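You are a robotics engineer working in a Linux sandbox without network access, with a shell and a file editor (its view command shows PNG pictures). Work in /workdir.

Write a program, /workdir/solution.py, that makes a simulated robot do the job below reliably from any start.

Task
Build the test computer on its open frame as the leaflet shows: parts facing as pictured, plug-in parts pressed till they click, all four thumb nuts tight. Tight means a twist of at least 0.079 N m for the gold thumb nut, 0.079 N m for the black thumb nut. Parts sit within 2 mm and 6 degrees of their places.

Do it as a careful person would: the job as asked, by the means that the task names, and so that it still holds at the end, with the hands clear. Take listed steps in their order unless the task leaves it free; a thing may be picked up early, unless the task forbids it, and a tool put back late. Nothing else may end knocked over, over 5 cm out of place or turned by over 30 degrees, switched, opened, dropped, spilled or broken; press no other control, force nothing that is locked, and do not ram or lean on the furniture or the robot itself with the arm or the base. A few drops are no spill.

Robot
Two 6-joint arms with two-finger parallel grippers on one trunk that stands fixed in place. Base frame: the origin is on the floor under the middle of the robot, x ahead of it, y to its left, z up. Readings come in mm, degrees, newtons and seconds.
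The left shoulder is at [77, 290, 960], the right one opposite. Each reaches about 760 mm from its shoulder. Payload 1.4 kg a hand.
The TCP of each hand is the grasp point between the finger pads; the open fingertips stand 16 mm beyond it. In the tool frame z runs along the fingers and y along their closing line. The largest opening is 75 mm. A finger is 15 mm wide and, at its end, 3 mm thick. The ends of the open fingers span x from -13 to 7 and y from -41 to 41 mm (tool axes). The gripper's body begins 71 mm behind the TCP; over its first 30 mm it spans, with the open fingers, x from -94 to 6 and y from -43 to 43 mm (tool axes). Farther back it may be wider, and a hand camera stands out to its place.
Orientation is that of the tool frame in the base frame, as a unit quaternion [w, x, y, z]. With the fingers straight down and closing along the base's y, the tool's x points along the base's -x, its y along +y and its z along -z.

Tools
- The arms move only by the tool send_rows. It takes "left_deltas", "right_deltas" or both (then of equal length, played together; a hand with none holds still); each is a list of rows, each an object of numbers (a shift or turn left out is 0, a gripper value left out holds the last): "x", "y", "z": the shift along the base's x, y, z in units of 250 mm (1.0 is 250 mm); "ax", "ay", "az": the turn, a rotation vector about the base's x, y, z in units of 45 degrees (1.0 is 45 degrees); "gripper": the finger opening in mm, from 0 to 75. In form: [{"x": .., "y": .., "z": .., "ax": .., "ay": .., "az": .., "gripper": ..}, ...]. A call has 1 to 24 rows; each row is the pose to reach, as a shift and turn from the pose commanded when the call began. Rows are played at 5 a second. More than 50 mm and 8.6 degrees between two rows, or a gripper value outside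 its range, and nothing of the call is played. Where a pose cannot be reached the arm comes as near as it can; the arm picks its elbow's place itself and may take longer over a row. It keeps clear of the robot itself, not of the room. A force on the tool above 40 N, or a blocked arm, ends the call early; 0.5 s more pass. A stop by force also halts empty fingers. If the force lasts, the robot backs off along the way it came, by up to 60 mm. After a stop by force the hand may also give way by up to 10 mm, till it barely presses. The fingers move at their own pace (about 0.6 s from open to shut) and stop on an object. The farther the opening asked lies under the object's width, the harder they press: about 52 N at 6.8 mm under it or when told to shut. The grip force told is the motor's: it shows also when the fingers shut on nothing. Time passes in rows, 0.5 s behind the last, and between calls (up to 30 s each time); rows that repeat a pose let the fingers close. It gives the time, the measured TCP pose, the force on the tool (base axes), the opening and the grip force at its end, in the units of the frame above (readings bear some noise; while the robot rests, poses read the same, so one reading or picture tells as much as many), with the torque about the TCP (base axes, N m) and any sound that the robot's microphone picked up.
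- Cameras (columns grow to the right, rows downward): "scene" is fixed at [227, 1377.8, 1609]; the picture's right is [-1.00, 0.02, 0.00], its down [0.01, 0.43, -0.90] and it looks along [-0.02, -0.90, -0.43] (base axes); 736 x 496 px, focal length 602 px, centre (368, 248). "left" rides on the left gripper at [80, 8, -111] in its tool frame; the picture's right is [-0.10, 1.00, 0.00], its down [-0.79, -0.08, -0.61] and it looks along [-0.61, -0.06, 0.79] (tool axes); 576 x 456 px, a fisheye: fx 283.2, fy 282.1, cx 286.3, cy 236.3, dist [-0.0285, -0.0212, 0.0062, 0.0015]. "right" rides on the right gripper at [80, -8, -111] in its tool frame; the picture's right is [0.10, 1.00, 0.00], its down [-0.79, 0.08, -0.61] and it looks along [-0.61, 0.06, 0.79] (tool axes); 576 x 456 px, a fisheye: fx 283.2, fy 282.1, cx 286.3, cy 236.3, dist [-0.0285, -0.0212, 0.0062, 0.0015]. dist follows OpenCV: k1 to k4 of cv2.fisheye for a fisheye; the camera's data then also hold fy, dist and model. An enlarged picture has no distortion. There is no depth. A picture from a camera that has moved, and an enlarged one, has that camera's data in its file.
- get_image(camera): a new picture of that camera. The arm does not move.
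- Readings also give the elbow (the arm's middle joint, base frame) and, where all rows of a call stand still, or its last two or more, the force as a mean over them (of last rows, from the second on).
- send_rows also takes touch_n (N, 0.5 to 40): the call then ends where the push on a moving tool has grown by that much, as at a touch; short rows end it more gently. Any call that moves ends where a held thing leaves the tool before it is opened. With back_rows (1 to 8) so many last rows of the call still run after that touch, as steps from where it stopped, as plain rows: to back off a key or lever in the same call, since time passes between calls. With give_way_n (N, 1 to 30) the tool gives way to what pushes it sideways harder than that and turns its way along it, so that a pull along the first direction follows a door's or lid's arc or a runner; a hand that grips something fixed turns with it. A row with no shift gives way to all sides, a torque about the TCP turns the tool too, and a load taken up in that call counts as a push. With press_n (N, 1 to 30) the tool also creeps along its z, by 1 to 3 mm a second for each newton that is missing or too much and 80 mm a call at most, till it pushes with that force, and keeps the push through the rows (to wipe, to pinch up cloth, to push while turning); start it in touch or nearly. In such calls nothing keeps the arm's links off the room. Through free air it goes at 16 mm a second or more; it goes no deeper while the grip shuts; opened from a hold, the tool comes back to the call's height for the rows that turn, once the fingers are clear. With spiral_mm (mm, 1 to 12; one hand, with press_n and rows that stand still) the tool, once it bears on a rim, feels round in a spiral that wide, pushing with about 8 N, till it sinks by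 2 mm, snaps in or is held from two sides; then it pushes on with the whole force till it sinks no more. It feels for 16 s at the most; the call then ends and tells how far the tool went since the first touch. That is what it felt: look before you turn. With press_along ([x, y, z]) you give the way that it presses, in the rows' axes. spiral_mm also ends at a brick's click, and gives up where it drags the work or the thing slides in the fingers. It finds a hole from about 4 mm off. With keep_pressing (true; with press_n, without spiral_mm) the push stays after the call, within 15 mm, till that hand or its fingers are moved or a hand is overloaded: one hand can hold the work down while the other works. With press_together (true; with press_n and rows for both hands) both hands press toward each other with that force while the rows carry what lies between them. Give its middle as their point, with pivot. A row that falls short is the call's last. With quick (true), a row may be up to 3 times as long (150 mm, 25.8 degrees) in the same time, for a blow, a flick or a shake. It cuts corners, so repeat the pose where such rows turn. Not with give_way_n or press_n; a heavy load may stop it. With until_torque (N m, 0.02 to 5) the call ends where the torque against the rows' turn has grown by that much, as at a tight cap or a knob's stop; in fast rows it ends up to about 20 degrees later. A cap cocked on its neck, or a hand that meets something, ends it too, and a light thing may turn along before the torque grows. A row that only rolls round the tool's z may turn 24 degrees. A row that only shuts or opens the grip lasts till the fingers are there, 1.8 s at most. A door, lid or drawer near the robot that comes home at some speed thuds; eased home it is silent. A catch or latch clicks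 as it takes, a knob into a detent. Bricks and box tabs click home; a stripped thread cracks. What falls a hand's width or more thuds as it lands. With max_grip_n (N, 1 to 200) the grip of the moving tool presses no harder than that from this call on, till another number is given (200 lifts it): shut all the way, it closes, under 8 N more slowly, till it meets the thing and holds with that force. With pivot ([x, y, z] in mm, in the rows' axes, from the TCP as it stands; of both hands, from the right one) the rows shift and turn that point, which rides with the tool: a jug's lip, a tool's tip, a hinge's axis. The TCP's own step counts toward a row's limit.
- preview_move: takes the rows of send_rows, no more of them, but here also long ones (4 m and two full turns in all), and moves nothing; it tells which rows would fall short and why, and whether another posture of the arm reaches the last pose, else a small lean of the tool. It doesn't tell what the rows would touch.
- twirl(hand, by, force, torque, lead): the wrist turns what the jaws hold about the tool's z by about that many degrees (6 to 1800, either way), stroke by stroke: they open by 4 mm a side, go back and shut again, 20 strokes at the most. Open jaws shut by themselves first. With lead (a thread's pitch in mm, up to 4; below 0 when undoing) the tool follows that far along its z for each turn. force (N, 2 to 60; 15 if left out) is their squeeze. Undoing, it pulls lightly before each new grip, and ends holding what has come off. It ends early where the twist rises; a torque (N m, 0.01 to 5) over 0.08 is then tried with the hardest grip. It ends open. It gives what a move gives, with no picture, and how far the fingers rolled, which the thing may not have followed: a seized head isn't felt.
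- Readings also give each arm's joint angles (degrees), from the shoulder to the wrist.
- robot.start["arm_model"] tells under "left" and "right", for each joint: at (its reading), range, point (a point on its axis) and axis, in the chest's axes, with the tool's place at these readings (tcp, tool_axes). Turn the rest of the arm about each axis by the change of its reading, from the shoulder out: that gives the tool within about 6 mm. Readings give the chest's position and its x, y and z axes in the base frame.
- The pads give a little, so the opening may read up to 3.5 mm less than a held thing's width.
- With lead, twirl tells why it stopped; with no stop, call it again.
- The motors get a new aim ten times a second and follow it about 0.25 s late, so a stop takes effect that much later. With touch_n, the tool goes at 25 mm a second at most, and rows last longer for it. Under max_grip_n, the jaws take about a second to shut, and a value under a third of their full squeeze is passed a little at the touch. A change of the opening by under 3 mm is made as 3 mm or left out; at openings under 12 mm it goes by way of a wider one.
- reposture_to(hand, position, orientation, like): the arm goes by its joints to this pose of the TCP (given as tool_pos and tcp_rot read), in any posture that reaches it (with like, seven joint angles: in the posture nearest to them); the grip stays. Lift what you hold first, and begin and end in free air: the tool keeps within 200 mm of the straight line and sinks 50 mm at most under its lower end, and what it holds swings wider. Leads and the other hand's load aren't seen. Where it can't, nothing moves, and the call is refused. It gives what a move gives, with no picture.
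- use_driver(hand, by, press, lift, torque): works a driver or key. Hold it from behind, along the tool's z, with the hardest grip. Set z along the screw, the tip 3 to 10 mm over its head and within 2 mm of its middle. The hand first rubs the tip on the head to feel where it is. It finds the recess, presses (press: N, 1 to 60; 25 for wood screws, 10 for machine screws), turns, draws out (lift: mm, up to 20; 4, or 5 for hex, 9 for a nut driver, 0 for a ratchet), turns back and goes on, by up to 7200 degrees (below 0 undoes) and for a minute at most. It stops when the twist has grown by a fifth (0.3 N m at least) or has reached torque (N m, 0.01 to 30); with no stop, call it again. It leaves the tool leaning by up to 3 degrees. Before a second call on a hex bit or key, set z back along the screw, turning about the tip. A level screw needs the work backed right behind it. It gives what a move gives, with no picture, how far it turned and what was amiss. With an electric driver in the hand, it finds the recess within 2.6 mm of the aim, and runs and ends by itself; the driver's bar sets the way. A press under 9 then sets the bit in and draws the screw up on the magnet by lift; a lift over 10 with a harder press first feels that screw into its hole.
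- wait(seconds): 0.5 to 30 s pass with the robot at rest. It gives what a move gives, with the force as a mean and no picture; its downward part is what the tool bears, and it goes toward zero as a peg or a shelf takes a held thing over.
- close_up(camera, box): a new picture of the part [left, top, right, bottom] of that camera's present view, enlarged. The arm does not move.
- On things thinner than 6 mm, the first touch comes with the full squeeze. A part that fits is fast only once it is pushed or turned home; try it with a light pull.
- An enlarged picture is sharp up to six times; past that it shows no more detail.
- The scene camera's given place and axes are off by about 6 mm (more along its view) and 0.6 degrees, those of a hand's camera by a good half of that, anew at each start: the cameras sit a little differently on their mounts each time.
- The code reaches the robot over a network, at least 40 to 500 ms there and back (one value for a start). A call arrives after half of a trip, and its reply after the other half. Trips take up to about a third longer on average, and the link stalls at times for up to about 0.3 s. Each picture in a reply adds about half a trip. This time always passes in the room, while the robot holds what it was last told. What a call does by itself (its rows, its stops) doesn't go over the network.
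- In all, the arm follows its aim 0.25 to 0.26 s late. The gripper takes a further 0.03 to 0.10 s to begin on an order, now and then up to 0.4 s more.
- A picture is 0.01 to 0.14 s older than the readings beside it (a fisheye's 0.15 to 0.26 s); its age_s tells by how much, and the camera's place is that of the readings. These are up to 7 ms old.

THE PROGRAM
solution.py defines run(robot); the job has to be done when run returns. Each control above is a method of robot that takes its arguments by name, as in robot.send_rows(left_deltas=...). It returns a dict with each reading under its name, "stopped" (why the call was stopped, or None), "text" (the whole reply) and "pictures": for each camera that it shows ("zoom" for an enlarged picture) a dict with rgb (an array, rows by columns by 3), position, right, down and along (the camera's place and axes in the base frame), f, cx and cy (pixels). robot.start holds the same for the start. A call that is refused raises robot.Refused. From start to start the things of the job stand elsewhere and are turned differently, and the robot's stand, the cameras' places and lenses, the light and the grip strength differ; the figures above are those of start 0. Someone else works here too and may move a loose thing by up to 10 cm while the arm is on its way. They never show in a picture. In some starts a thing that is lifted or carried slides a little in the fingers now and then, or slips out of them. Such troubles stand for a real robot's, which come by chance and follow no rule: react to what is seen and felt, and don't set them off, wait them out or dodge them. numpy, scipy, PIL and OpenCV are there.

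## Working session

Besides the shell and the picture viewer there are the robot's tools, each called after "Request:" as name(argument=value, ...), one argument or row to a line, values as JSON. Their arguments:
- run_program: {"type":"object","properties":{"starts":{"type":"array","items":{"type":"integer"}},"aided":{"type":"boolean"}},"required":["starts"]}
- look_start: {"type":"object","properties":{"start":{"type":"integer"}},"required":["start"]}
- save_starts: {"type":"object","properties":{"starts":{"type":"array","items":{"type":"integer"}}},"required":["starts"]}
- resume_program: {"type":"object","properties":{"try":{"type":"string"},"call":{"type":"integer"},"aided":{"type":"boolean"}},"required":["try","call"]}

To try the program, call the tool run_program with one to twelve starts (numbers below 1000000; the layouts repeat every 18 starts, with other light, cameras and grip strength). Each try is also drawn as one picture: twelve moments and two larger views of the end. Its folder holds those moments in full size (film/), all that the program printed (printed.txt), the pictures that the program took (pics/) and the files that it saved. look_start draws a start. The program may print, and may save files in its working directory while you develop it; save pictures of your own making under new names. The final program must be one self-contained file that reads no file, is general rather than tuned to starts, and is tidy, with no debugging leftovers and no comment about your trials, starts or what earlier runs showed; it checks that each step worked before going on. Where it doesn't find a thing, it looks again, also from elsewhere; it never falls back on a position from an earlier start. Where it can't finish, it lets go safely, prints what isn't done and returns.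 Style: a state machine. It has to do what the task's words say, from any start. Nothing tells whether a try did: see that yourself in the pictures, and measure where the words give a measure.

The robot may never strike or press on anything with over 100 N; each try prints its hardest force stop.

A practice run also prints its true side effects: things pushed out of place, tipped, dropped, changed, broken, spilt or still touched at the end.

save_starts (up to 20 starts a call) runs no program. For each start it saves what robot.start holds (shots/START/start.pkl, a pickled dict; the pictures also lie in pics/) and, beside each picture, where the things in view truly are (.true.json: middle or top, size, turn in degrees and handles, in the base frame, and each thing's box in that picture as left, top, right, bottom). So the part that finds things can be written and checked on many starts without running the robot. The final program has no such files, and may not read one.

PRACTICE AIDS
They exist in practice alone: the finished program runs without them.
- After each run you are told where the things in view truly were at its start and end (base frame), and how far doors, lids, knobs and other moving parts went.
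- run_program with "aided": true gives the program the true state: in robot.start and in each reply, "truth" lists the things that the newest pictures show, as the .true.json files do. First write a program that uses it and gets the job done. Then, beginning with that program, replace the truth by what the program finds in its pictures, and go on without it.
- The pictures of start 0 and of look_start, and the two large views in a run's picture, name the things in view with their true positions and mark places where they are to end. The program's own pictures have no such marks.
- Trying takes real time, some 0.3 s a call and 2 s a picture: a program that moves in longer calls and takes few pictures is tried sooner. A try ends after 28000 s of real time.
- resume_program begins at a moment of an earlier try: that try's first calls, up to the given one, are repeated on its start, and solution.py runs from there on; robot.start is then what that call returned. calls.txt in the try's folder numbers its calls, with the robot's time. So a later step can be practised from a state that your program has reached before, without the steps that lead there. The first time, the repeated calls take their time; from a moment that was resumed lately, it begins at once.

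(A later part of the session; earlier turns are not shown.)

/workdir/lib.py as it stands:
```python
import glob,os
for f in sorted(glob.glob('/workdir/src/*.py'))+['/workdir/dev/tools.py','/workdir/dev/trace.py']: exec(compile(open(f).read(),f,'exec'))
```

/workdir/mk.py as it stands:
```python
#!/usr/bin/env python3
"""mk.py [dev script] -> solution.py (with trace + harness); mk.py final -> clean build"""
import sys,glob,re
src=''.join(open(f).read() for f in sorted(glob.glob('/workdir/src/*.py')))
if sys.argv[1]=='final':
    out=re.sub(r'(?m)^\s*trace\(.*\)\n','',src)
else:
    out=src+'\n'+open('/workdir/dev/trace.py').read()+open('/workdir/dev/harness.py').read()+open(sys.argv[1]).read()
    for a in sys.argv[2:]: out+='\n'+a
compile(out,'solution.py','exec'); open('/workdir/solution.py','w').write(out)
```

```bash
cd /workdir && export OMP_NUM_THREADS=1 && time python3 dev/sim.py 1 && cut -c1-160 /tmp/sim1.txt | tail -60
```

```text
  (missing black nut )
L1 77s frame@[431. 148.]

  gold nut(2): pick w14 l0/107 down@360,530 l0 l0/103 
  gold nut(2): pick w14 l0/103 down@460,480 l0 l0/70 
  heat sink(2): pick w20 l15/82 down@450,530 l0 l15/88 
  button(8): pick w16 r15/70 down@392,-327 l90 r15/121 draw50 draw65 draw35 
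  mainboard(4): pick w27 l0/78 SEAT l0/110 gap5 
  gold nut(3): pick w14 l0/103 SEAT l0/115 gap7 stroke240 tilt0 
  gold nut(3): pick w14 l0/82 SEAT l0/99 gap7 stroke240 tilt0 
  processor(6): pick w40 l0/95 SEAT l0/96 gap5 
  contact frame(4): pick w54 l0/106 SEAT l0/88 gap5 
  heat sink(3): pick w20 l0/74 SEAT l0/107 gap5 39N prod l0/103o0=42N 
  black nut(3): pick w14 l0/112 SEAT l0/80 gap7 stroke240 tilt0 
  black nut(3): pick w14 l0/89 SEAT l0/69 gap7 stroke240 tilt0 
  power module(10): pick w8 r15/116 SEAT r15/40 gap7 24N prod l0/81o17=38N 
  memory(4): pick w7 l15/59 SEAT l15/115 gap7 35N prod l0/97o46=55N 
  memory(8): pick w7 l15/55 SEAT l15/120 gap3 35N prod l0/103o46=61N 
  shove cooler at [ 14. -53.  69.] by [ 59. -21.] turn -18 r30/74 c19 
  cooler(23): pick w37 r41/58 over r76/135 -> w36 l72/74 SEAT l-15/92 gap7 26N prod l0/76o0=38N [choose 12s] 
  fan(15): pick w25 r30/74 SEAT r30/47 gap7 16N prod l0/87o0=43N 
  button(23): pick w16 r-15/92 down@400,-320 l21 r54/143 
  button(4): pick w16 r0/107 SEAT r0/59 gap7 32N prod l0/91o0=43N 
  drive(6): pick w7 r15/75 SEAT r15/54 gap7 24N prod l10/66o0=28N 
  card(30): pick w17 r60/137 over r36/104 -> w17 l-45/100 SEAT l-15/52 gap7 35N prod l0/92o50=38N
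real	1m18.208s
user	1m14.519s
sys	0m3.130s
```

```bash
cd /workdir && export OMP_NUM_THREADS=1 && ./mk.py dev/go.py "OPT.update(patience=5,cap=4200)" && (nohup python3 dev/sim.py 0 2 3 4 5 6 7 8 9 10 11 12 13 14 15 16 17 > /tmp/simall.log 2>&1 &)
```

```text
(no output)
```

Request:
run_program(
  starts=[19,30],
)

```text
start 19: the program ran to its end; ended at 2377 s after 975 calls; force stops 0; side effects: none; picture: runs/054_start19/film.png
truly, at the start (base frame, mm): open test frame middle [545.0, 135.0, 756.0], turned -90.0 degrees; bare mainboard middle [565.0, 395.0, 776.0], turned -90.0 degrees; desktop processor middle [418.0, 459.0, 758.0], turned -86.0 degrees; contact frame middle [418.0, 364.0, 759.0], turned -89.0 degrees; gold thumb nut middle [385.0, 123.0, 747.0], turned 5.0 degrees; black thumb nut middle [358.0, 394.0, 747.0], turned 42.0 degrees; purple memory module middle [399.0, -110.0, 760.0], turned -90.0 degrees; gold thumb nut middle [414.0, 247.0, 747.0], turned 67.0 degrees; purple memory module middle [440.0, -110.0, 760.0], turned -90.0 degrees; chipset heat sink middle [502.0, 280.0, 749.0], turned 0.0 degrees; start button module middle [404.0, 59.0, 748.0], turned 116.0 degrees; plug-in power module middle [420.0, -227.0, 763.0], turned -90.0 degrees; tower cooler middle [635.0, -135.0, 774.0], turned 156.0 degrees; cooler fan middle [502.0, -80.0, 784.0], turned -90.0 degrees; slim graphics card middle [565.0, -230.0, 783.0], turned -90.0 degrees; test drive middle [545.0, -173.0, 794.0], turned -90.0 degrees
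truly, at the end (base frame, mm): open test frame middle [436.0, 151.0, 756.0], turned -94.0 degrees; bare mainboard middle [438.0, 172.0, 777.0], turned -94.0 degrees; desktop processor middle [453.0, 159.0, 768.0], turned -94.0 degrees; contact frame middle [453.0, 159.0, 772.0], turned 86.0 degrees; gold thumb nut middle [355.0, 98.0, 770.0], turned 19.0 degrees; black thumb nut middle [465.0, 334.0, 751.0], turned -104.0 degrees; purple memory module middle [399.0, -110.0, 760.0], turned -90.0 degrees; gold thumb nut middle [365.0, 254.0, 770.0], turned 126.0 degrees; black thumb nut middle [711.0, 175.0, 747.0], turned -87.0 degrees; purple memory module middle [440.0, -110.0, 760.0], turned -90.0 degrees; chipset heat sink middle [428.0, 225.0, 774.0], turned -93.0 degrees; start button module middle [453.0, 415.0, 752.0], turned -90.0 degrees; plug-in power module middle [429.0, 94.0, 789.0], turned -94.0 degrees; tower cooler middle [635.0, -135.0, 774.0], turned 156.0 degrees; cooler fan middle [502.0, -80.0, 784.0], turned -90.0 degrees; slim graphics card middle [565.0, -230.0, 783.0], turned -90.0 degrees
 943 pick power module t=2308 real=4129
235 meas power module  ok  q0.61 s0.53 c0.70 n336 su1.0 tw[-2.7 -1.1  0.3 -0.4  0.  -0.6] @[ 411.8 -223.8  744.3]
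236 meas power module  ok  q0.55 s0.49 c0.61 n327 su2.0 tw[-0.4 -2.   0.6 -0.1  0.1 -0.2] @[ 414.1 -224.6  744.6]
close_on miss [-0.7   0.47  1.71]
close_on miss [ 0.09 -1.2   0.9 ]
gripped 7.9 8.1
choose power module deliver right 8.0 21.5 [ 0.5  -0.03 -0.87] [423.71 101.26 763.86]
== checkpoint 953 deliver power module t=2331 real=4152
witness [  1.65   1.34 124.87  40.44  66.12 -55.09]
237 meas frame         ok  q0.66 s0.66 c0.67 n330 su2.3 tw[-1.9  0.6  3.3  0.8  0.7 -0.1] @[429.  157.8 743.7]
238 meas power module  ok  q0.54 s0.52 c0.55 n267 su1.2 tw[-0.7 -0.2 -0.  -0.8 -0.8  0. ] @[423.4  97.7 786.3]
239 meas frame         ok  q0.65 s0.62 c0.69 n331 su3.6 tw[-1.3 -1.  -2.3 -0.   0.6 -0.3] @[429.3 155.8 738.2]
240 meas power module  ok  q0.57 s0.52 c0.62 n502 su2.8 tw[ 4.2 -3.4 -1.2  0.   1.  -0. ] @[427.8  94.2 784.9]
241 meas frame         ok  q0.64 s0.62 c0.66 n311 su1.1 tw[-0.5  0.3  0.1  0.1  0.1  0.1] @[430.8 156.9 740.5]
242 meas power module  ok  q0.52 s0.44 c0.60 n275 su1.3 tw[-0.2  0.  -0.3 -0.1 -0.3 -0.1] @[421.9  99.1 774.3]
243 meas frame         ok  q0.64 s0.60 c0.68 n313 su1.9 tw[ 0.4 -0.6 -0.6  0.   0.  -0.1] @[431.5 156.1 739.8]
244 meas power module  ok  q0.57 s0.54 c0.60 n396 su1.5 tw[ 1.2 -2.3 -1.2 -0.   0.4 -0. ] @[423.1  96.7 773.1]
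hover [-1.65 -2.25] 10.56 10.72 [-0.05  0.37 -1.15  0.59 -0.04 -0.24]
hover [-0.68 -0.45] 12.92 13.1 [-0.06  0.47 -0.89  0.65 -0.06  0.16]
lower [0.38 0.36] [9.28 9.46] [-1.7 -1.1  0.9] 
bear 4.0 [-0.88  0.44] [7.39 7.56] [-0.8  0.   3.5] 
lower [ 0.52 -0.28] [7.09 7.39] [-2.2 -1.3  5.6] 
bear 6.0 [-0.54 -0.59] [6.22 6.38] [-0.8 -0.9  4.4] 
bear 12.0 [-2.22 -0.81] [4.19 4.26] [-0.5  0.4 10.6] 
bear 18.0 [-3.61 -2.14] [0.43 0.81] [-0.6  0.2 16.8] 
bear 19.47 [-3.28 -2.89] [0.04 0.42] [ 0.2  0.  18.9] 
witness None
245 meas frame         ok  q0.62 s0.61 c0.63 n304 su1.5 tw[ 0.1 -0.5 -0.6  0.   0.2 -0. ] @[431.4 156.1 739.9]
246 meas power module  ok  q0.52 s0.47 c0.57 n267 su0.8 tw[ 0.2  0.  -0.3  0.   0.1 -0.1] @[424.3 101.  768.6]
247 meas frame         ok  q0.61 s0.60 c0.61 n306 su1.3 tw[ 0.4 -0.3 -0.3 -0.   0.  -0. ] @[431.8 156.2 740.2]
248 meas power module  ok  q0.56 s0.53 c0.58 n367 su1.3 tw[ 0.6 -1.9 -0.8 -0.1 -0.   0.1] @[424.8  99.  768. ]
in touch [-0.12 -0.11] [5.03 5.55]
== checkpoint 975 check power module t=2377 real=4257
!!!! TIME CAP

start 30: the program ran to its end; ended at 2076 s after 888 calls; force stops 1, the hardest at 40 N; side effects: none; picture: runs/054_start30/film.png
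truly, at the start (base frame, mm): open test frame middle [541.0, 100.0, 756.0], turned -91.0 degrees; bare mainboard middle [565.0, 345.0, 776.0], turned -90.0 degrees; desktop processor middle [416.0, 406.0, 758.0], turned -86.0 degrees; contact frame middle [415.0, 310.0, 759.0], turned -90.0 degrees; gold thumb nut middle [382.0, 57.0, 747.0], turned 50.0 degrees; black thumb nut middle [367.0, 230.0, 747.0], turned -70.0 degrees; purple memory module middle [399.0, -160.0, 760.0], turned -90.0 degrees; gold thumb nut middle [414.0, 161.0, 747.0], turned 8.0 degrees; black thumb nut middle [387.0, 116.0, 747.0], turned -112.0 degrees; purple memory module middle [440.0, -160.0, 760.0], turned -90.0 degrees; chipset heat sink middle [361.0, 167.0, 749.0], turned -43.0 degrees; plug-in power module middle [420.0, -277.0, 763.0], turned -90.0 degrees; tower cooler middle [680.0, -223.0, 770.0], turned 21.0 degrees; cooler fan middle [502.0, -130.0, 784.0], turned -90.0 degrees; slim graphics card middle [565.0, -279.0, 783.0], turned -90.0 degrees; test drive middle [545.0, -223.0, 794.0], turned -90.0 degrees
truly, at the end (base frame, mm): open test frame middle [441.0, 81.0, 756.0], turned -97.0 degrees; bare mainboard middle [444.0, 101.0, 777.0], turned -97.0 degrees; contact frame middle [458.0, 86.0, 772.0], turned 83.0 degrees; gold thumb nut middle [357.0, 32.0, 770.0], turned -4.0 degrees; black thumb nut middle [463.0, 129.0, 783.0], turned -63.0 degrees; purple memory module middle [400.0, 106.0, 781.0], turned -97.0 degrees; gold thumb nut middle [375.0, 187.0, 770.0], turned 63.0 degrees; purple memory module middle [381.0, 108.0, 781.0], turned -97.0 degrees; chipset heat sink middle [437.0, 155.0, 774.0], turned -97.0 degrees; start button module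 middle [368.0, -11.0, 762.0], turned 175.0 degrees; plug-in power module middle [431.0, 26.0, 784.0], turned -97.0 degrees; tower cooler middle [443.0, 89.0, 824.0], turned -97.0 degrees; cooler fan middle [425.0, 91.0, 840.0], turned -97.0 degrees; slim graphics card middle [469.0, 182.0, 804.0], turned -97.0 degrees; test drive middle [464.0, -24.0, 803.0], turned -97.0 degrees; yellow power lead middle [578.0, -470.0, 743.0]
16.7
choose card deliver right 39.18 30.1 [ 0.86 -0.1  -0.5 ] [460.82 176.15 763.64]
== checkpoint 851 deliver card t=1977 real=3179
witness None
238 meas frame         ok  q0.50 s0.44 c0.57 n206 su1.3 tw[ 1.1 -0.4  0.  -0.1 -0.  -0. ] @[434.8  82.2 740.4]
239 meas card          ok  q0.55 s0.80 c0.38 n180 su0.6 tw[ 0.6 -0.   0.5  0.  -0.1  0. ] @[461.7 176.2 790.6]
240 meas frame         ok  q0.54 s0.46 c0.64 n167 su2.0 tw[ 0.3  0.2  0.   0.1  0.1 -0.1] @[434.   83.1 740.4]
241 meas card          ok  q0.56 s0.81 c0.39 n185 su0.1 tw[-0. -0. -0.  0. -0.  0.] @[461.2 176.6 777.6]
hover [-0.06  0.77] 13.7 14.19 [ 0.16  0.05  0.66 -0.56  0.59  0.52]
lower [1.01 0.21] [8.95 9.11] [ 0.  -0.4 -0.7] 
bear 4.0 [-1.42  0.93] [0.52 2.64] [ 0.1 -0.3 -0.1] 
lower [ 1.38 -0.44] [2.04 2.12] [-0.8 -1.6  0.6] 
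bear 6.0 [-0.63  0.46] [-0.37  0.13] [0.1 1.  4.9] 
bear 12.0 [-1.62 -0.79] [-3.01 -1.9 ] [ 0.6  0.8 10.4] 
bear 13.17 [-2.2  -1.42] [-4.15 -2.44] [ 0.3 -1.9 10.7] 
== checkpoint 866 check card t=2025 real=3270
swinging [ 0.07  0.51 -1.01  0.68  0.04  0.17]
242 meas frame         ok  q0.51 s0.45 c0.58 n199 su1.2 tw[ 0.4 -0.  -0.6  0.   0.1  0.1] @[434.2  82.8 739.8]
243 meas card          ok  q0.44 s0.50 c0.38 n282 su2.1 tw[-0.4  4.2 -1.8 -6.8 -0.6 -0. ] @[461.2 175.9 765.7]
inspect [-0.02 -0.3 ] 0.99 3.26
== checkpoint 869 press card t=2026 real=3274
244 meas frame         ok  q0.59 s0.62 c0.57 n147 su1.4 tw[ 0.5 -0.1  0.9 -0.1 -0.1 -0.2] @[434.6  82.6 741.3]
245 meas card          ok  q0.52 s0.58 c0.47 n564 su2.1 tw[ 0.5 -0.2 -0.6 -0.2  0.2  0.2] @[461.7 175.7 765.2]
press [ -0.32  -1.95 -13.86] [-0.64 -1.04  0.31] [-0.42  0.31  0.14] [ 2.6  1.  14.7] 
press [ -0.48  -2.92 -20.79] [-1.23 -1.43 -0.98] [-0.51  0.23 -0.02] [ 0.6  2.6 19.3] 
press [ -0.62  -3.76 -26.73] [-2.59 -1.32 -2.85] [-0.49  0.55 -0.03] [ 1.1  3.9 25.3] 
press [ -0.72  -4.31 -30.69] [-4.55 -1.   -6.81] [-0.39  0.94  0.04] [ 0.3  3.2 28.2] 
   #883 send_rows ['heard: snap'] None []
press [ -0.81  -4.87 -34.65] [-4.82 -1.39 -9.61] [-0.45  1.35 -0.04] [ 1.   4.8 33.1] heard: snap
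== checkpoint 885 check card t=2068 real=3342
246 meas frame         ok  q0.59 s0.61 c0.56 n146 su0.6 tw[-0.1 -0.2  0.2 -0.1  0.  -0.1] @[433.9  82.6 740.6]
247 meas card          ok  q0.55 s0.60 c0.50 n610 su1.2 tw[ 0.  -0.4  0.  -0.  -0.3  0.4] @[461.6 175.8 763.6]
inspect [ 0.24 -0.57] -0.04 0.36
== checkpoint 887 accept card t=2069 real=3345
== checkpoint 887 finish card t=2069 real=3345
END calls 888 t 2075.6 real 3350
```

```bash
cd /workdir && for r in 054_start19 054_start30; do echo "#### $r"; grep -E "^Trouble|GIVING|^coax|Not |^dragged|^shoved|^inspect|heard: (pop|thud)|checkpoint.*(accept|shed) " runs/$r/printed.txt | cut -c1-170; grep -c swinging runs/$r/printed.txt; done
```

```text
#### 054_start19
inspect [0.44 0.5 ] -0.65 0.59
== checkpoint 179 accept mainboard t=324 real=458
inspect [-0.13  0.2 ] 0.57 0.57
== checkpoint 226 accept gold nut t=460 real=666
inspect [-0.26 -0.04] 0.51 0.51
== checkpoint 276 accept gold nut t=603 real=898
inspect [0.33 0.17] -0.59 0.22
== checkpoint 301 accept processor t=655 real=972
inspect [ 0.27 -0.54] 0.1 0.55
== checkpoint 326 accept contact frame t=708 real=1043
inspect [-0.1   0.05] 0.16 0.41
== checkpoint 355 accept heat sink t=765 real=1154
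Trouble in 'deliver': the left arm was stopped: stopped in row 10 (left hand): the held thing left the tool; the commanded pose is now the measured one
Trouble in 'deliver': the black nut does not catch its thread
Trouble in 'deliver': the black nut does not catch its thread
Trouble in 'deliver': the black nut does not catch its thread
Trouble in 'deliver': the black nut does not catch its thread
!!!! GIVING UP black nut
Trouble in 'deliver': the black nut does not catch its thread
Trouble in 'deliver': the black nut does not catch its thread
Trouble in 'deliver': the black nut does not catch its thread
Trouble in 'deliver': the black nut does not catch its thread
Trouble in 'deliver': the black nut does not catch its thread
!!!! GIVING UP black nut
2
#### 054_start30
coax button drag right -46.48 0.0 [-58.26   8.6    0.  ] [495.55 -44.98 747.95]
dragged [-58.26   8.6    0.  ] [-58.37   7.2    0.46] [2.3 0.4 3.5]
coax button drag right -50.03 0.0 [-68.51   4.76   0.  ] [445.21 -42.35 748.13]
dragged [-68.51   4.76   0.  ] [-67.84   1.99  -0.79] [2.1 0.4 3.8]
inspect [0.36 0.66] -0.75 0.58
== checkpoint 264 accept mainboard t=531 real=703
inspect [-0.04  0.23] 0.58 0.58
== checkpoint 311 accept gold nut t=666 real=914
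inspect [-0.13 -0.22] 0.6 0.6
== checkpoint 362 accept gold nut t=818 real=1180
inspect [-0.14 -0.06] -0.0 0.29
== checkpoint 384 accept processor t=860 real=1249
inspect [0.2  0.19] 0.69 0.85
== checkpoint 407 accept contact frame t=908 real=1324
inspect [-0.02 -0.06] 0.3 0.37
== checkpoint 435 accept heat sink t=962 real=1423
inspect [ 0.34 -0.36] -1.32 -1.32
== checkpoint 482 accept black nut t=1097 real=1709
inspect [0.42 0.29] -1.27 -1.27
== checkpoint 530 accept black nut t=1233 real=1988
inspect [-0.11 -0.36] 0.97 1.18
== checkpoint 564 accept power module t=1307 real=2138
inspect [ 1.58 -1.21] 0.32 1.96
inspect [0.9  0.05] -1.77 -1.05
== checkpoint 615 accept memory t=1420 real=2324
inspect [ 2.09 -1.75] -0.18 1.05
inspect [0.99 0.21] -2.3 -1.33
== checkpoint 667 accept memory t=1535 real=2542
inspect [ 0.18 -0.18] 0.09 0.12
== checkpoint 713 accept cooler t=1663 real=2729
inspect [-0.22 -0.06] 2.06 2.27
inspect [-0.3   0.08] 0.68 0.86
== checkpoint 759 accept fan t=1769 real=2878
Trouble in 'pick': the left arm was stopped: stopped in row 9 (left hand): the held thing left the tool; the commanded pose is now the measured one
inspect [ 0.14 -0.11] -0.3 -0.17
== checkpoint 815 accept button t=1889 real=3064
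inspect [-0.06  0.18] -0.19 0.05
== checkpoint 840 accept drive t=1945 real=3139
inspect [-0.02 -0.3 ] 0.99 3.26
inspect [ 0.24 -0.57] -0.04 0.36
== checkpoint 887 accept card t=2069 real=3345
3
```

View /workdir/runs/054_start30/film.png

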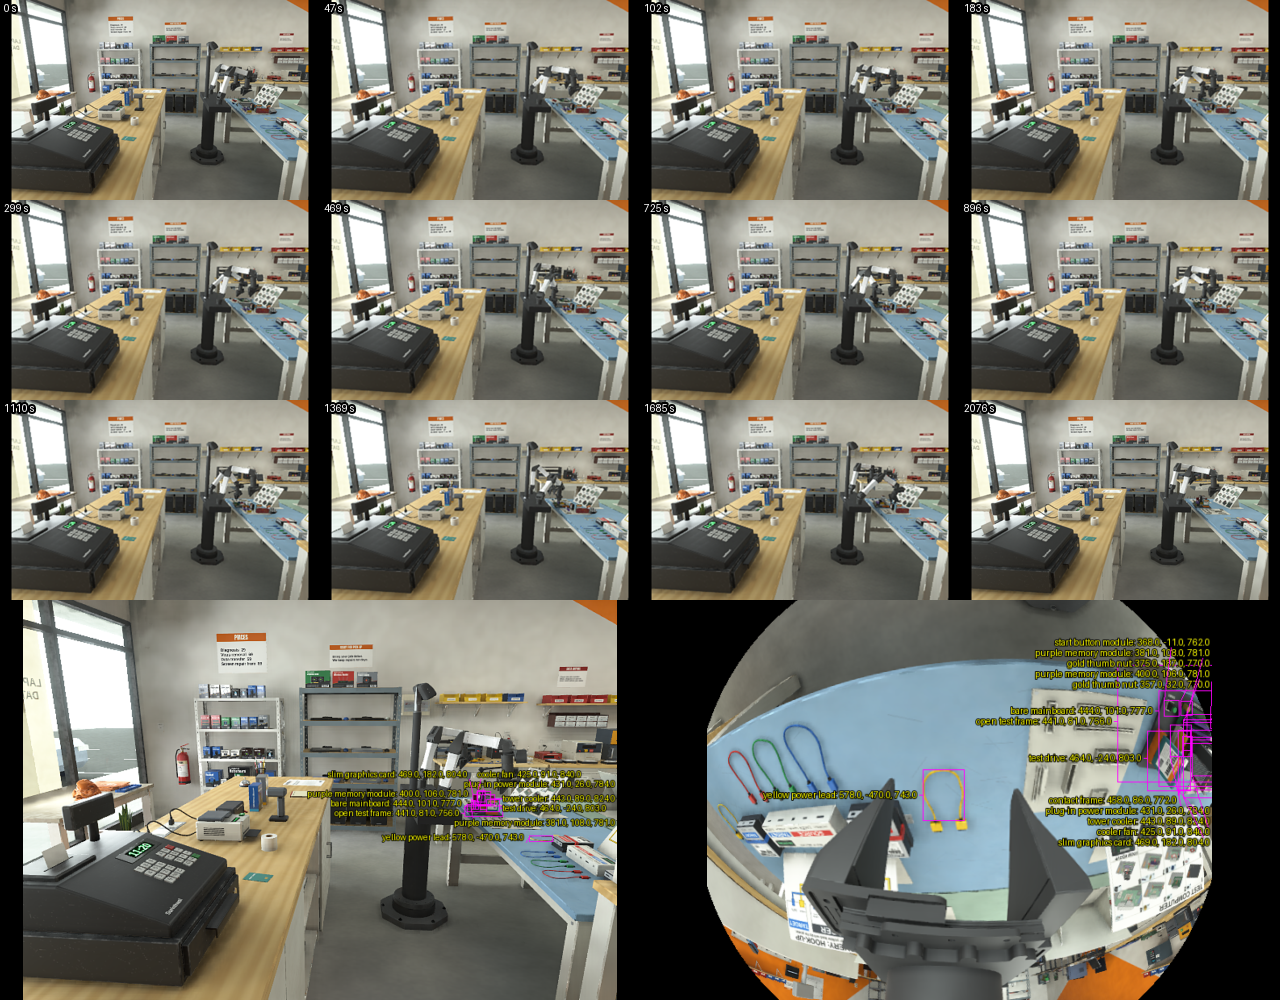

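```bash
cd /workdir && awk '/checkpoint 355 /,/GIVING UP/' runs/054_start19/printed.txt | cut -c1-150 | head -150
```

```text
== checkpoint 355 accept heat sink t=765 real=1154
choose black nut pick left 2.59 26.9 [ 0. -0. -1.] [353.7  398.64 740.03]
== checkpoint 355 pick black nut t=765 real=1160
095 meas black nut     ok  q0.55 s0.56 c0.54 n310 su0.7 tw[-1.1  0.2  0.4  0.  -0.2 -0.3] @[352.6 398.9 740.4]
096 iden black nut     BAD q0.53 s0.58 c0.49 n265 su0.6 tw[ 0.6 -0.1 -1.1 -0.  -0.2  3.6] @[353.3 398.8 753.7]
097 meas black nut     ok  q0.50 s0.47 c0.54 n403 su0.5 tw[-0.6  0.2  0.5  0.   0.1 -0.3] @[352.8 398.9 740.5]
close_on miss [0.57 0.34 1.06]
close_on miss [0.65 0.14 0.01]
gripped 12.6 13.5
choose black nut deliver left 1.05 26.9 [-0. -0. -1.] [451.34 205.57 775.02]
== checkpoint 365 deliver black nut t=793 real=1192
   #366 send_rows [] stopped in row 10 (left hand): the held thing left the tool; the commanded pose is now the measured one []
Trouble in 'deliver': the left arm was stopped: stopped in row 10 (left hand): the held thing left the tool; the commanded pose is now the measured on
== checkpoint 367 recover black nut t=796 real=1197
== checkpoint 369 search black nut t=800 real=1200
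guess black nut 0.71 [374.89 349.5  751.8 ]
guess black nut 0.71 [374.29 350.34 751.21]
   cand [(0.72, 174), (0.66, 19), (0.44, 99), (0.46, 101), (0.7, 180), (0.65, 1), (0.45, 90), (0.41, 90)] 0.83 0.68 0.54
098 iden black nut     ok  q0.66 s0.65 c0.67 n194 su0.7 tw[-0.1 -1.6  4.4  0.6 -0.8  0.5] @[374.5 351.3 750.4]
choose black nut pick left 2.86 26.9 [ 0.07  0.31 -0.95] [374.69 352.13 747.63]
== checkpoint 373 pick black nut t=805 real=1212
099 meas black nut     ok  q0.53 s0.67 c0.41 n267 su2.9 tw[ -2.2  -0.2   0.7 -17.5   2.   -1.8] @[372.2 349.7 747.9]
   cand [(0.57, 180), (0.26, 90), (0.32, 90)] 0.22 0.95 0.62
100 iden black nut     BAD q0.57 s0.72 c0.46 n260 su0.6 tw[ 0.1 -0.  -0.   0.   0.1 -6.1] @[373.7 349.3 758.8]
101 meas black nut     ok  q0.59 s0.62 c0.57 n364 su1.2 tw[ 0.1  1.  -0.7 -0.1  0.6  0.1] @[373.6 350.4 745.4]
close_on miss [-0.55 -0.47 -1.62]
close_on miss [ 1.06  0.07 -0.11]
gripped 13.0 13.5
choose black nut deliver left 1.05 26.9 [-0.01 -0.01 -1.  ] [451.33 205.59 775.02]
== checkpoint 383 deliver black nut t=830 real=1239
102 meas frame         ok  q0.59 s0.54 c0.65 n320 su0.6 tw[-0.2 -0.3  0.1  0.   0.  -0.1] @[431.9 156.2 740.3]
103 meas black nut     ok  q0.56 s0.65 c0.48 n264 su1.5 tw[ 0.5  1.3 -0.3 -1.7  0.6  0. ] @[452.6 204.3 798.3]
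104 meas frame         ok  q0.59 s0.54 c0.64 n252 su1.4 tw[ 0.4 -0.1  0.4  0.  -0.1 -0. ] @[432.6 156.4 740.6]
105 meas black nut     ok  q0.56 s0.67 c0.47 n283 su0.5 tw[ 0.2  0.3 -0.5 -0.4  0.1  0. ] @[451.1 204.4 785. ]
hover [0.36 1.34] 10.44 10.44 [-0.    0.27 -0.19  0.18  0.42  0.26]
hover [ 0.31 -0.06] 8.36 8.36 [-0.04 -0.08 -0.13  0.12 -0.13 -0.42]
lower [-0.69  0.31] [7.25 7.25] [ 0.6 -0.1  2.7] 
bear 4.0 [-0.47 -0.27] [7.14 7.14] [-0.8  0.7  2.5] 
stir [-0.62 -0.57] [6.86 6.86] [-0.4 -0.1  2.6] 
start nut -120 7.34 17.88 [-0.6  0.2 -1.3] 13.0
106 meas frame         ok  q0.58 s0.53 c0.64 n243 su0.9 tw[ 0.1 -0.3  0.4  0.  -0.1 -0.1] @[432.3 156.1 740.6]
107 meas black nut     ok  q0.56 s0.68 c0.46 n285 su0.5 tw[ 0.1  0.3 -0.4 -0.4  0.1  0. ] @[451.6 205.1 784. ]
hover [-0.04  0.44] 9.38 9.38 [-0.07  0.12 -0.13  0.22  0.06  0.1 ]
lower [-0.43 -0.37] [6.81 6.81] [-0.3  0.1  3.8] 
bear 4.0 [-0.54 -0.39] [7.15 7.15] [-0.5  0.   3.9] 
stir [-0.28 -1.2 ] [6.61 6.61] [-0.3  0.7  3.5] 
start nut -120 7.08 18.04 [ 0.8 -0.2  0.4] 13.0
108 meas frame         ok  q0.58 s0.52 c0.63 n244 su0.8 tw[ 0.1  0.2  0.2  0.1 -0.1 -0.1] @[432.3 156.5 740.5]
109 meas black nut     ok  q0.56 s0.66 c0.47 n284 su0.5 tw[ 0.1  0.3 -0.4 -0.4  0.   0. ] @[452.4 204.9 783.8]
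hover [-0.85  0.62] 9.15 9.15 [-0.04 -0.06  0.11  0.17  0.04  0.12]
hover [0.07 0.01] 10.55 10.55 [ 0.03 -0.07  0.38 -0.53  0.06 -0.1 ]
lower [-1.15  0.19] [7.29 7.29] [0.5 0.  4.6] 
bear 4.0 [-0.92 -0.01] [7.13 7.13] [-0.3 -0.2  3.5] 
stir [-0.84 -0.08] [6.89 6.89] [-0.2  0.   3.4] 
start nut -120 7.29 17.33 [0.8 0.8 0. ] 13.0
110 meas frame         ok  q0.57 s0.51 c0.64 n242 su0.8 tw[-0.1 -0.3  0.5  0.  -0.  -0.1] @[432.1 156.  740.7]
111 meas black nut     ok  q0.55 s0.66 c0.46 n286 su0.5 tw[ 0.2  0.3 -0.5 -0.4 -0.   0. ] @[451.9 204.7 782.9]
hover [-0.41  0.85] 8.25 8.25 [-0.2  -0.07 -0.06  0.28 -0.11 -0.03]
lower [-0.38  0.05] [7.06 7.06] [0.5 0.5 4.5] 
bear 4.0 [-0.12 -0.94] [7.01 7.01] [0.6 0.3 2.5] 
stir [ 0.13 -0.25] [6.62 6.62] [-0.6  0.   3.2] 
start nut -120 7.13 18.99 [ 1.   0.  -0.6] 13.0
112 meas frame         ok  q0.58 s0.53 c0.64 n236 su0.9 tw[ 0.3 -0.4  0.5  0.  -0.1 -0. ] @[432.5 155.9 740.7]
113 meas black nut     ok  q0.56 s0.67 c0.47 n284 su0.5 tw[ 0.1  0.3 -0.5 -0.4 -0.   0. ] @[450.8 205.1 783.4]
hover [0.68 0.36] 8.75 8.75 [-0.07  0.05 -0.17  0.12  0.06 -0.27]
lower [-0.15  0.12] [6.85 6.85] [0.5 0.5 3.9] 
bear 4.0 [ 0.25 -0.69] [6.8 6.8] [-0.7 -0.1  3.2] 
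stir [ 0.12 -0.11] [6.5 6.5] [-0.6  0.2  3.6] 
start nut -120 7.09 17.87 [-0.7 -0.4 -0.5] 13.0
Trouble in 'deliver': the black nut does not catch its thread
== checkpoint 433 recover black nut t=968 real=1584
114 meas black nut     ok  q0.59 s0.66 c0.52 n364 su0.3 tw[ 0.1  0.1 -0.2 -0.2 -0.1 -0. ] @[449.1 208.5 852.3]
choose black nut deliver left 0.43 26.9 [ 0.01  0.02 -1.  ] [460.   340.   744.02]
== checkpoint 436 deliver black nut t=972 real=1592
== checkpoint 436 put_down black nut t=972 real=1592
115 meas black nut     ok  q0.61 s0.68 c0.56 n370 su0.4 tw[ 0.  -0.  -0.  -0.3 -0.1  0. ] @[460.1 339.2 766.9]
choose black nut pick left 2.67 26.9 [ 0.  0. -1.] [458.28 339.99 744.02]
== checkpoint 443 pick black nut t=988 real=1621
116 meas black nut     ok  q0.69 s0.68 c0.69 n246 su0.7 tw[ 0.4 -0.  -1.7 -0.5  0.1 -0.2] @[458.7 339.9 742.3]
117 meas black nut     ok  q0.58 s0.68 c0.50 n392 su0.5 tw[-0.3 -0.4  0.5 -0.5 -0.  -0.1] @[458.2 339.1 744.3]
close_on miss [ 0.96 -1.2  -1.33]
close_on miss [-0.5  -0.57 -1.27]
close_on miss [-0.02 -0.01 -0.6 ]
gripped 12.6 13.5
choose black nut deliver left 1.04 26.9 [-0. -0. -1.] [451.33 205.27 775.16]
== checkpoint 454 deliver black nut t=1011 real=1648
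118 meas frame         ok  q0.50 s0.48 c0.52 n318 su1.3 tw[ 0.1  0.3 -0.4  0.2 -0.  -0.2] @[432.2 156.7 739.9]
119 meas black nut     ok  q0.65 s0.71 c0.59 n230 su0.8 tw[ 1.2 -0.2 -0.4  0.2 -0.2  0. ] @[450.1 205.7 796.2]
120 meas frame         ok  q0.50 s0.45 c0.55 n290 su0.5 tw[ 0.1 -0.   0.   0.  -0.   0. ] @[432.2 156.2 740.3]
121 meas black nut     ok  q0.64 s0.66 c0.62 n244 su0.3 tw[ 0.4 -0.1 -0.6  0.1 -0.  -0. ] @[450.5 205.  783.5]
hover [-0.16  1.25] 8.97 8.97 [ 0.01 -0.14  0.09 -0.27  0.15  0.07]
hover [-0.3   0.03] 9.51 9.51 [-0.17  0.31 -0.5   0.5  -0.29  0.06]
lower [-0.81  0.25] [7.54 7.54] [-0.3  0.4  3.1] 
bear 4.0 [-0.32  0.16] [7.51 7.51] [0.1 0.2 3.1] 
stir [0.09 0.03] [7.28 7.28] [0.2 0.  2.5] 
start nut -120 6.83 18.09 [-0.3  0.   0.1] 12.6
122 meas frame         ok  q0.50 s0.45 c0.54 n279 su0.8 tw[ 0.   0.2 -0.3  0.1 -0.  -0.1] @[432.1 156.5 740. ]
123 meas black nut     ok  q0.61 s0.60 c0.61 n240 su0.3 tw[ 0.4 -0.1 -0.6  0.  -0.   0. ] @[451.1 205.2 784.7]
hover [0.08 0.73] 10.12 10.12 [ 0.12  0.14 -0.15 -0.04  0.24  0.12]
lower [-0.28 -0.59] [7.82 7.82] [-1.  -0.3  2.8] 
bear 4.0 [-0.55 -0.65] [7.8 7.8] [-0.8  0.   3.1] 
stir [ 0.46 -0.58] [7.41 7.41] [-1.   0.5  3.3] 
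start nut -120 6.93 18.43 [-1.  -0.4 -0.6] 12.6
124 meas frame         ok  q0.49 s0.46 c0.53 n294 su0.8 tw[ 0.1  0.5 -0.3  0.2 -0.  -0. ] @[432.2 156.8 739.9]
125 meas black nut     ok  q0.62 s0.63 c0.60 n244 su0.3 tw[ 0.4 -0.1 -0.7  0.  -0.1 -0. ] @[450.9 204.5 783.2]
hover [-0.61  0.86] 8.67 8.67 [ 0.06 -0.09 -0.11  0.06  0.26  0.27]
hover [-0.77  0.16] 9.56 9.56 [-0.05 -0.08  0.14 -0.14  0.06 -0.3 ]
lower [-0.52 -0.78] [7.78 7.78] [ 0.1 -0.1  4.2] 
bear 4.0 [-0.54 -0.79] [7.89 7.89] [-1.3 -0.1  1.4] 
stir [ 0.4  -0.89] [7.55 7.55] [ 0.  -0.6  3.4] 
start nut -120 6.89 19.17 [ 0.6 -0.3 -1.7] 12.6
126 meas frame         ok  q0.49 s0.44 c0.54 n282 su0.8 tw[ 0.2  0.4 -0.5  0.1 -0.1 -0.1] @[432.3 156.7 739.8]
127 meas black nut     ok  q0.59 s0.58 c0.61 n238 su0.3 tw[ 0.4 -0.1 -0.6  0.  -0.1  0. ] @[452.1 205.  784.6]
hover [-0.12 -0.29] 9.93 9.93 [ 0.06  0.04 -0.01  0.11  0.11  0.25]
lower [-0.43 -0.47] [7.82 7.82] [0.6 0.  3.9] 
bear 4.0 [-0.43 -0.51] [7.81 7.81] [0.8 0.3 4.8] 
stir [ 0.43 -0.68] [7.44 7.44] [0.5 0.2 2.9] 
start nut -120 6.83 19.92 [-0.7  0.1 -0.3] 12.6
128 meas frame         ok  q0.49 s0.46 c0.53 n280 su0.7 tw[ 0.   0.3 -0.4  0.1 -0.  -0. ] @[432.1 156.6 739.8]
129 meas black nut     ok  q0.60 s0.60 c0.60 n240 su0.3 tw[ 0.4 -0.1 -0.6  0.  -0.1 -0. ] @[450.6 205.  785.2]
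hover [-0.21  1.17] 10.53 10.53 [ 0.05  0.07  0.02 -0.32  0.14 -0.07]
hover [0.11 1.32] 8.76 8.76 [-0.06 -0.17  0.07 -0.27 -0.11 -0.01]
hover [0.31 0.05] 9.59 9.59 [ 0.04  0.13 -0.21  0.18  0.03  0.19]
lower [-0.81 -0.35] [7.8 7.8] [0.1 0.8 3.8] 
bear 4.0 [-0.43 -0.4 ] [7.71 7.71] [ 0.  -0.1  3.2] 
stir [ 0.47 -0.63] [7.6 7.6] [0.7 0.1 4.6] 
start nut -120 6.93 20.5 [ 0.8 -0.3  0. ] 12.6
Trouble in 'deliver': the black nut does not catch its thread
== checkpoint 505 recover black nut t=1157 real=1976
130 meas black nut     ok  q0.62 s0.71 c0.54 n312 su0.2 tw[ 0.1 -0.  -0.2 -0.1  0.1 -0. ] @[457.3 204.4 854.8]
choose black nut deliver left 1.04 26.9 [-0. -0. -1.] [451.35 205.17 775.23]
== checkpoint 508 deliver black nut t=1161 real=1982
131 meas frame         ok  q0.52 s0.48 c0.56 n325 su0.3 tw[ 0.   0.2 -0.   0.1 -0.  -0. ] @[432.1 156.5 740.2]
132 meas black nut     ok  q0.61 s0.65 c0.57 n218 su0.5 tw[ 0.5 -0.1 -0.8  0.2 -0.1 -0. ] @[452.5 202.5 797.7]
133 meas frame         ok  q0.51 s0.46 c0.56 n291 su0.6 tw[ 0.1 -0.  -0.1  0.  -0.  -0. ] @[432.1 156.3 740.1]
134 meas black nut     ok  q0.63 s0.65 c0.62 n244 su0.3 tw[ 0.4 -0.1 -0.6  0.1 -0.1  0. ] @[450.3 205.  784. ]
hover [-0.19  1.44] 9.29 9.29 [-0.04  0.01 -0.13 -0.12  0.05  0.02]
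hover [-0.27 -0.29] 9.52 9.52 [-0.08 -0.    0.03  0.03 -0.19 -0.39]
lower [-0.84 -0.98] [7.71 7.71] [-1.3  0.9  2.6] 
bear 4.0 [-0.76 -1.12] [7.73 7.73] [-0.7 -0.3  3.4] 
stir [ 0.48 -1.17] [7.39 7.39] [-0.1 -1.1  5. ] 
start nut -120 6.85 18.98 [ 1.2 -0.1 -0.8] 12.6
135 meas frame         ok  q0.49 s0.46 c0.53 n281 su0.7 tw[ 0.1  0.2 -0.4  0.1 -0.   0. ] @[432.2 156.6 739.8]
136 meas black nut     ok  q0.60 s0.60 c0.61 n241 su0.3 tw[ 0.4 -0.1 -0.6  0.  -0.1 -0. ] @[451.8 204.7 784.5]
hover [-0.42 -0.06] 9.89 9.89 [-0.01 -0.33  0.57 -0.52  0.05  0.03]
lower [ 0.02 -1.2 ] [7.94 7.94] [ 0.4 -0.8  5.2] 
bear 4.0 [-0.39 -1.22] [7.85 7.85] [-0.6 -0.1  4.1] 
stir [ 0.41 -1.19] [7.59 7.59] [ 1.1 -0.8  5.7] 
start nut -120 6.75 17.97 [ 0.9  0.1 -0.4] 12.6
137 meas frame         ok  q0.51 s0.48 c0.54 n287 su0.4 tw[ 0.1  0.2 -0.1  0.1 -0.  -0. ] @[432.2 156.5 740.1]
```

```bash
cd /workdir && sed -n '1,140p' src/i_skills.py
```

```text
# ---------------------------------------------------------------------- goals

class Seat:
    """Where a part belongs. rim: how far above it the part meets its socket. early: how far above it to let go.
    lee: how far toward the near side to come down, so as to pass a tall neighbour."""

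    good_enough = 10.0

    def __init__(self, computer, name, local, rim, way="laid", early=0.0, lee=0.0):
        self.computer, self.name, self.local, self.rim, self.early, self.lee = computer, name, local, rim, early, lee
        self.screwed, self.plugged = way == "screwed", way == "plugged"
        self.forces = () if early else (6, 12, 18, 23, 27) if self.plugged else (5,)
        self.snug, self.fast, self.presses, self.hardest, self.turned = False, False, 0, 0.0, 0.0

    def poses(self, kind):
        count = 24 if kind.repeats > 4 else kind.repeats
        return np.array([self.computer.pose @ self.local @ pose(axes=rz(360 * k / count)) for k in range(count)])

    def align(self, thing):
        """Of the poses that count as seated, settles on the one that is most like a part's."""
        self.local = inverse(self.computer.pose) @ min(self.poses(thing.kind), key=lambda place: gap(place, thing.pose)[1])

    def holds(self, across, low, high):
        """Whether a part has its foot in the socket, going by its sideways error and its least and greatest height."""
        return across < 3.0 and high < self.rim + 1.0 or across < 6.5 and low < self.rim - 2.5 and high < self.rim + 1.0

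    def options(self, planner, thing, grasps):
        """The poses that count as seated, with the cost and finger room for each arm and grasp."""
        places = self.poses(thing.kind)
        released = np.array([raised(place, 3.5 if self.screwed else self.early) for place in places])
        relief = planner.scene.relief(thing, extra=[(thing.shape, released[0])])
        costs, rooms = planner.standing_costs(grasps, released, relief, 3.0, 2.0)
        if self.screwed:
            turning = np.maximum.accumulate([np.roll(costs, steps, axis=0) for steps in range(7)])
            costs = np.minimum(turning[6], turning[3] + 8.0)
        for place, side, index in np.argwhere(np.isfinite(costs) & (len(self.forces) > 1)):
            arm, frame = planner.arms[side], grasps.frames[index]
            strength = arm.strength(arm.calibration.roughly(places[place] @ frame), inverse(frame)[:3, 3])
            costs[place, side, index] += max(max(self.forces) - strength, 0.0) * (0.05 * min(self.rim, 10.0) + self.presses)
        return places, costs, rooms


class Aside:
    """Any free place on the bench outside a banned region."""

    good_enough = 40.0

    def __init__(self, banned):
        self.banned = banned

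    def options(self, planner, thing, grasps):
        relief = planner.scene.relief(thing)
        places = planner.bench_places(thing.kind, relief, thing.kind.stands[0], self.banned)
        costs, rooms = planner.taking_costs(grasps, places, relief, relief)
        return places, costs + 6.0 * (places[:, 2, 2] < 0.9)[:, None, None], rooms


def seats(computer):
    """The leaflet's steps in their order."""
    def on_board(x, y, z):
        return pose(np.add(BOARD_ON_FRAME, (x, y, z)))

    x, y = CPU_AT
    steps = [("mainboard", on_board(0, 0, 0), 9.3),
             *(("gold nut", on_board(-HOLE_SPREAD, side * HOLE_SPREAD, 0), 7.7, "screwed", 8.5) for side in (1, -1)),
             ("processor", on_board(x, y, 3.3), 2.5),
             ("contact frame", on_board(x, y, 5.9), 13.7),
             ("heat sink", on_board(-13, 53, 1), 3.8, "plugged"),
             *(("black nut", on_board(x, y + side * STUD_SPREAD, 12.9), 6.7, "screwed", 6.5) for side in (1, -1)),
             ("power module", on_board(-4, -76, 1), 9.9, "plugged"),
             *(("memory", on_board(slot, 0, 1), 5.9, "plugged") for slot in (-44, -63)),
             ("cooler", on_board(x, y, 7.6), 5.3, "plugged"),
             ("fan", on_board(x + CRADLE_AT[0], y, 7.6 + CRADLE_AT[2] + 40), 18.0, "plugged", 10.0, 6.0),
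             ("button", pose((-62, -99, PLATE_TOP)), 5.2, "plugged"),
             ("drive", pose((35, -101, PLATE_TOP + 1)), 21.0, "plugged"),
             ("card", on_board(16, 76, 1), 9.3, "plugged")]
    return [Seat(computer, *step) for step in steps]


# --------------------------------------------------------------------- skills

OUTLOOKS = (((400, 430, 1000), 10, 5), ((400, 150, 1000), -20, 5), ((500, 130, 990), -25, 20), ((520, 380, 990), -15, 20))
NOOKS = (((370, 300, 950), 0, -12), ((600, 220, 935), -10, 30), ((370, 150, 945), -45, -8), ((570, 70, 935), -30, 30),
         ((400, 400, 945), 45, 0), ((600, 400, 935), 10, 30))


class Skills:
    """What the hands can do, each with a check that it worked."""

    def __init__(self, scene):
        self.scene, self.planner, self.arms = scene, Planner(scene), scene.arms

    # ---- moving and looking

    def other(self, arm):
        return self.arms[arm is self.arms[0]]

    def travel(self, arm, q):
        arm.watching = False
        if self.scene.bench.local is None or not arm.oriented:
            arm.follow([q])
        else:
            arm.follow(self.planner.way(arm, q), 40.0 if arm.load is None else 30.0 if arm.load.shape.radius > 20 else 16.0)

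    def go(self, arm, tool):
        self.travel(arm, within_range(arm.calibration.exact(tool)))

    def park(self, arm):
        if np.abs(arm.goal - arm.resting).max() > 1.0:
            self.travel(arm, arm.resting)

    def make_way(self, arm):
        """Sends the other arm out of the way."""
        self.park(self.other(arm))

    def look_from(self, arm, outlook, first=False):
        (x, y, z), yaw, pitch = outlook
        mirror = arm.chain.mirror
        self.make_way(arm)
        if self.scene.bench.local is not None:
            ground = self.scene.relief().maps[-1].take(Relief.cells(np.array([x, y * mirror])))
            z = max(z, ground + 45.0 + 2.0 * (0 if arm.load is None else arm.load.shape.radius))
        self.travel(arm, within_range(arm.chain.joints(pose((x, y * mirror, z), hand_axes(yaw * mirror, pitch)))))
        if arm.load is None and arm.opening < 70:
            arm.grip(75)
        if not arm.oriented:
            self.scene.calibrate(arm)
        if first:
            self.scene.orient(arm)
        if arm.oriented:
            self.scene.scan(arm)

    def look_over(self, thing, swing):
        """Scans the surroundings of a thing, or of the place where it was lost, with the nearer hand."""
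        point = thing.last[:3, 3] if thing.local is None else thing.middle
        arm = min(self.arms, key=lambda arm: norm((point - arm.chain.base)[:2]))
        way = (point - arm.chain.base) * (1, 1, 0)
        x, y, _ = arm.chain.base + unit(way) * np.clip(norm(way), 330, 500)
```

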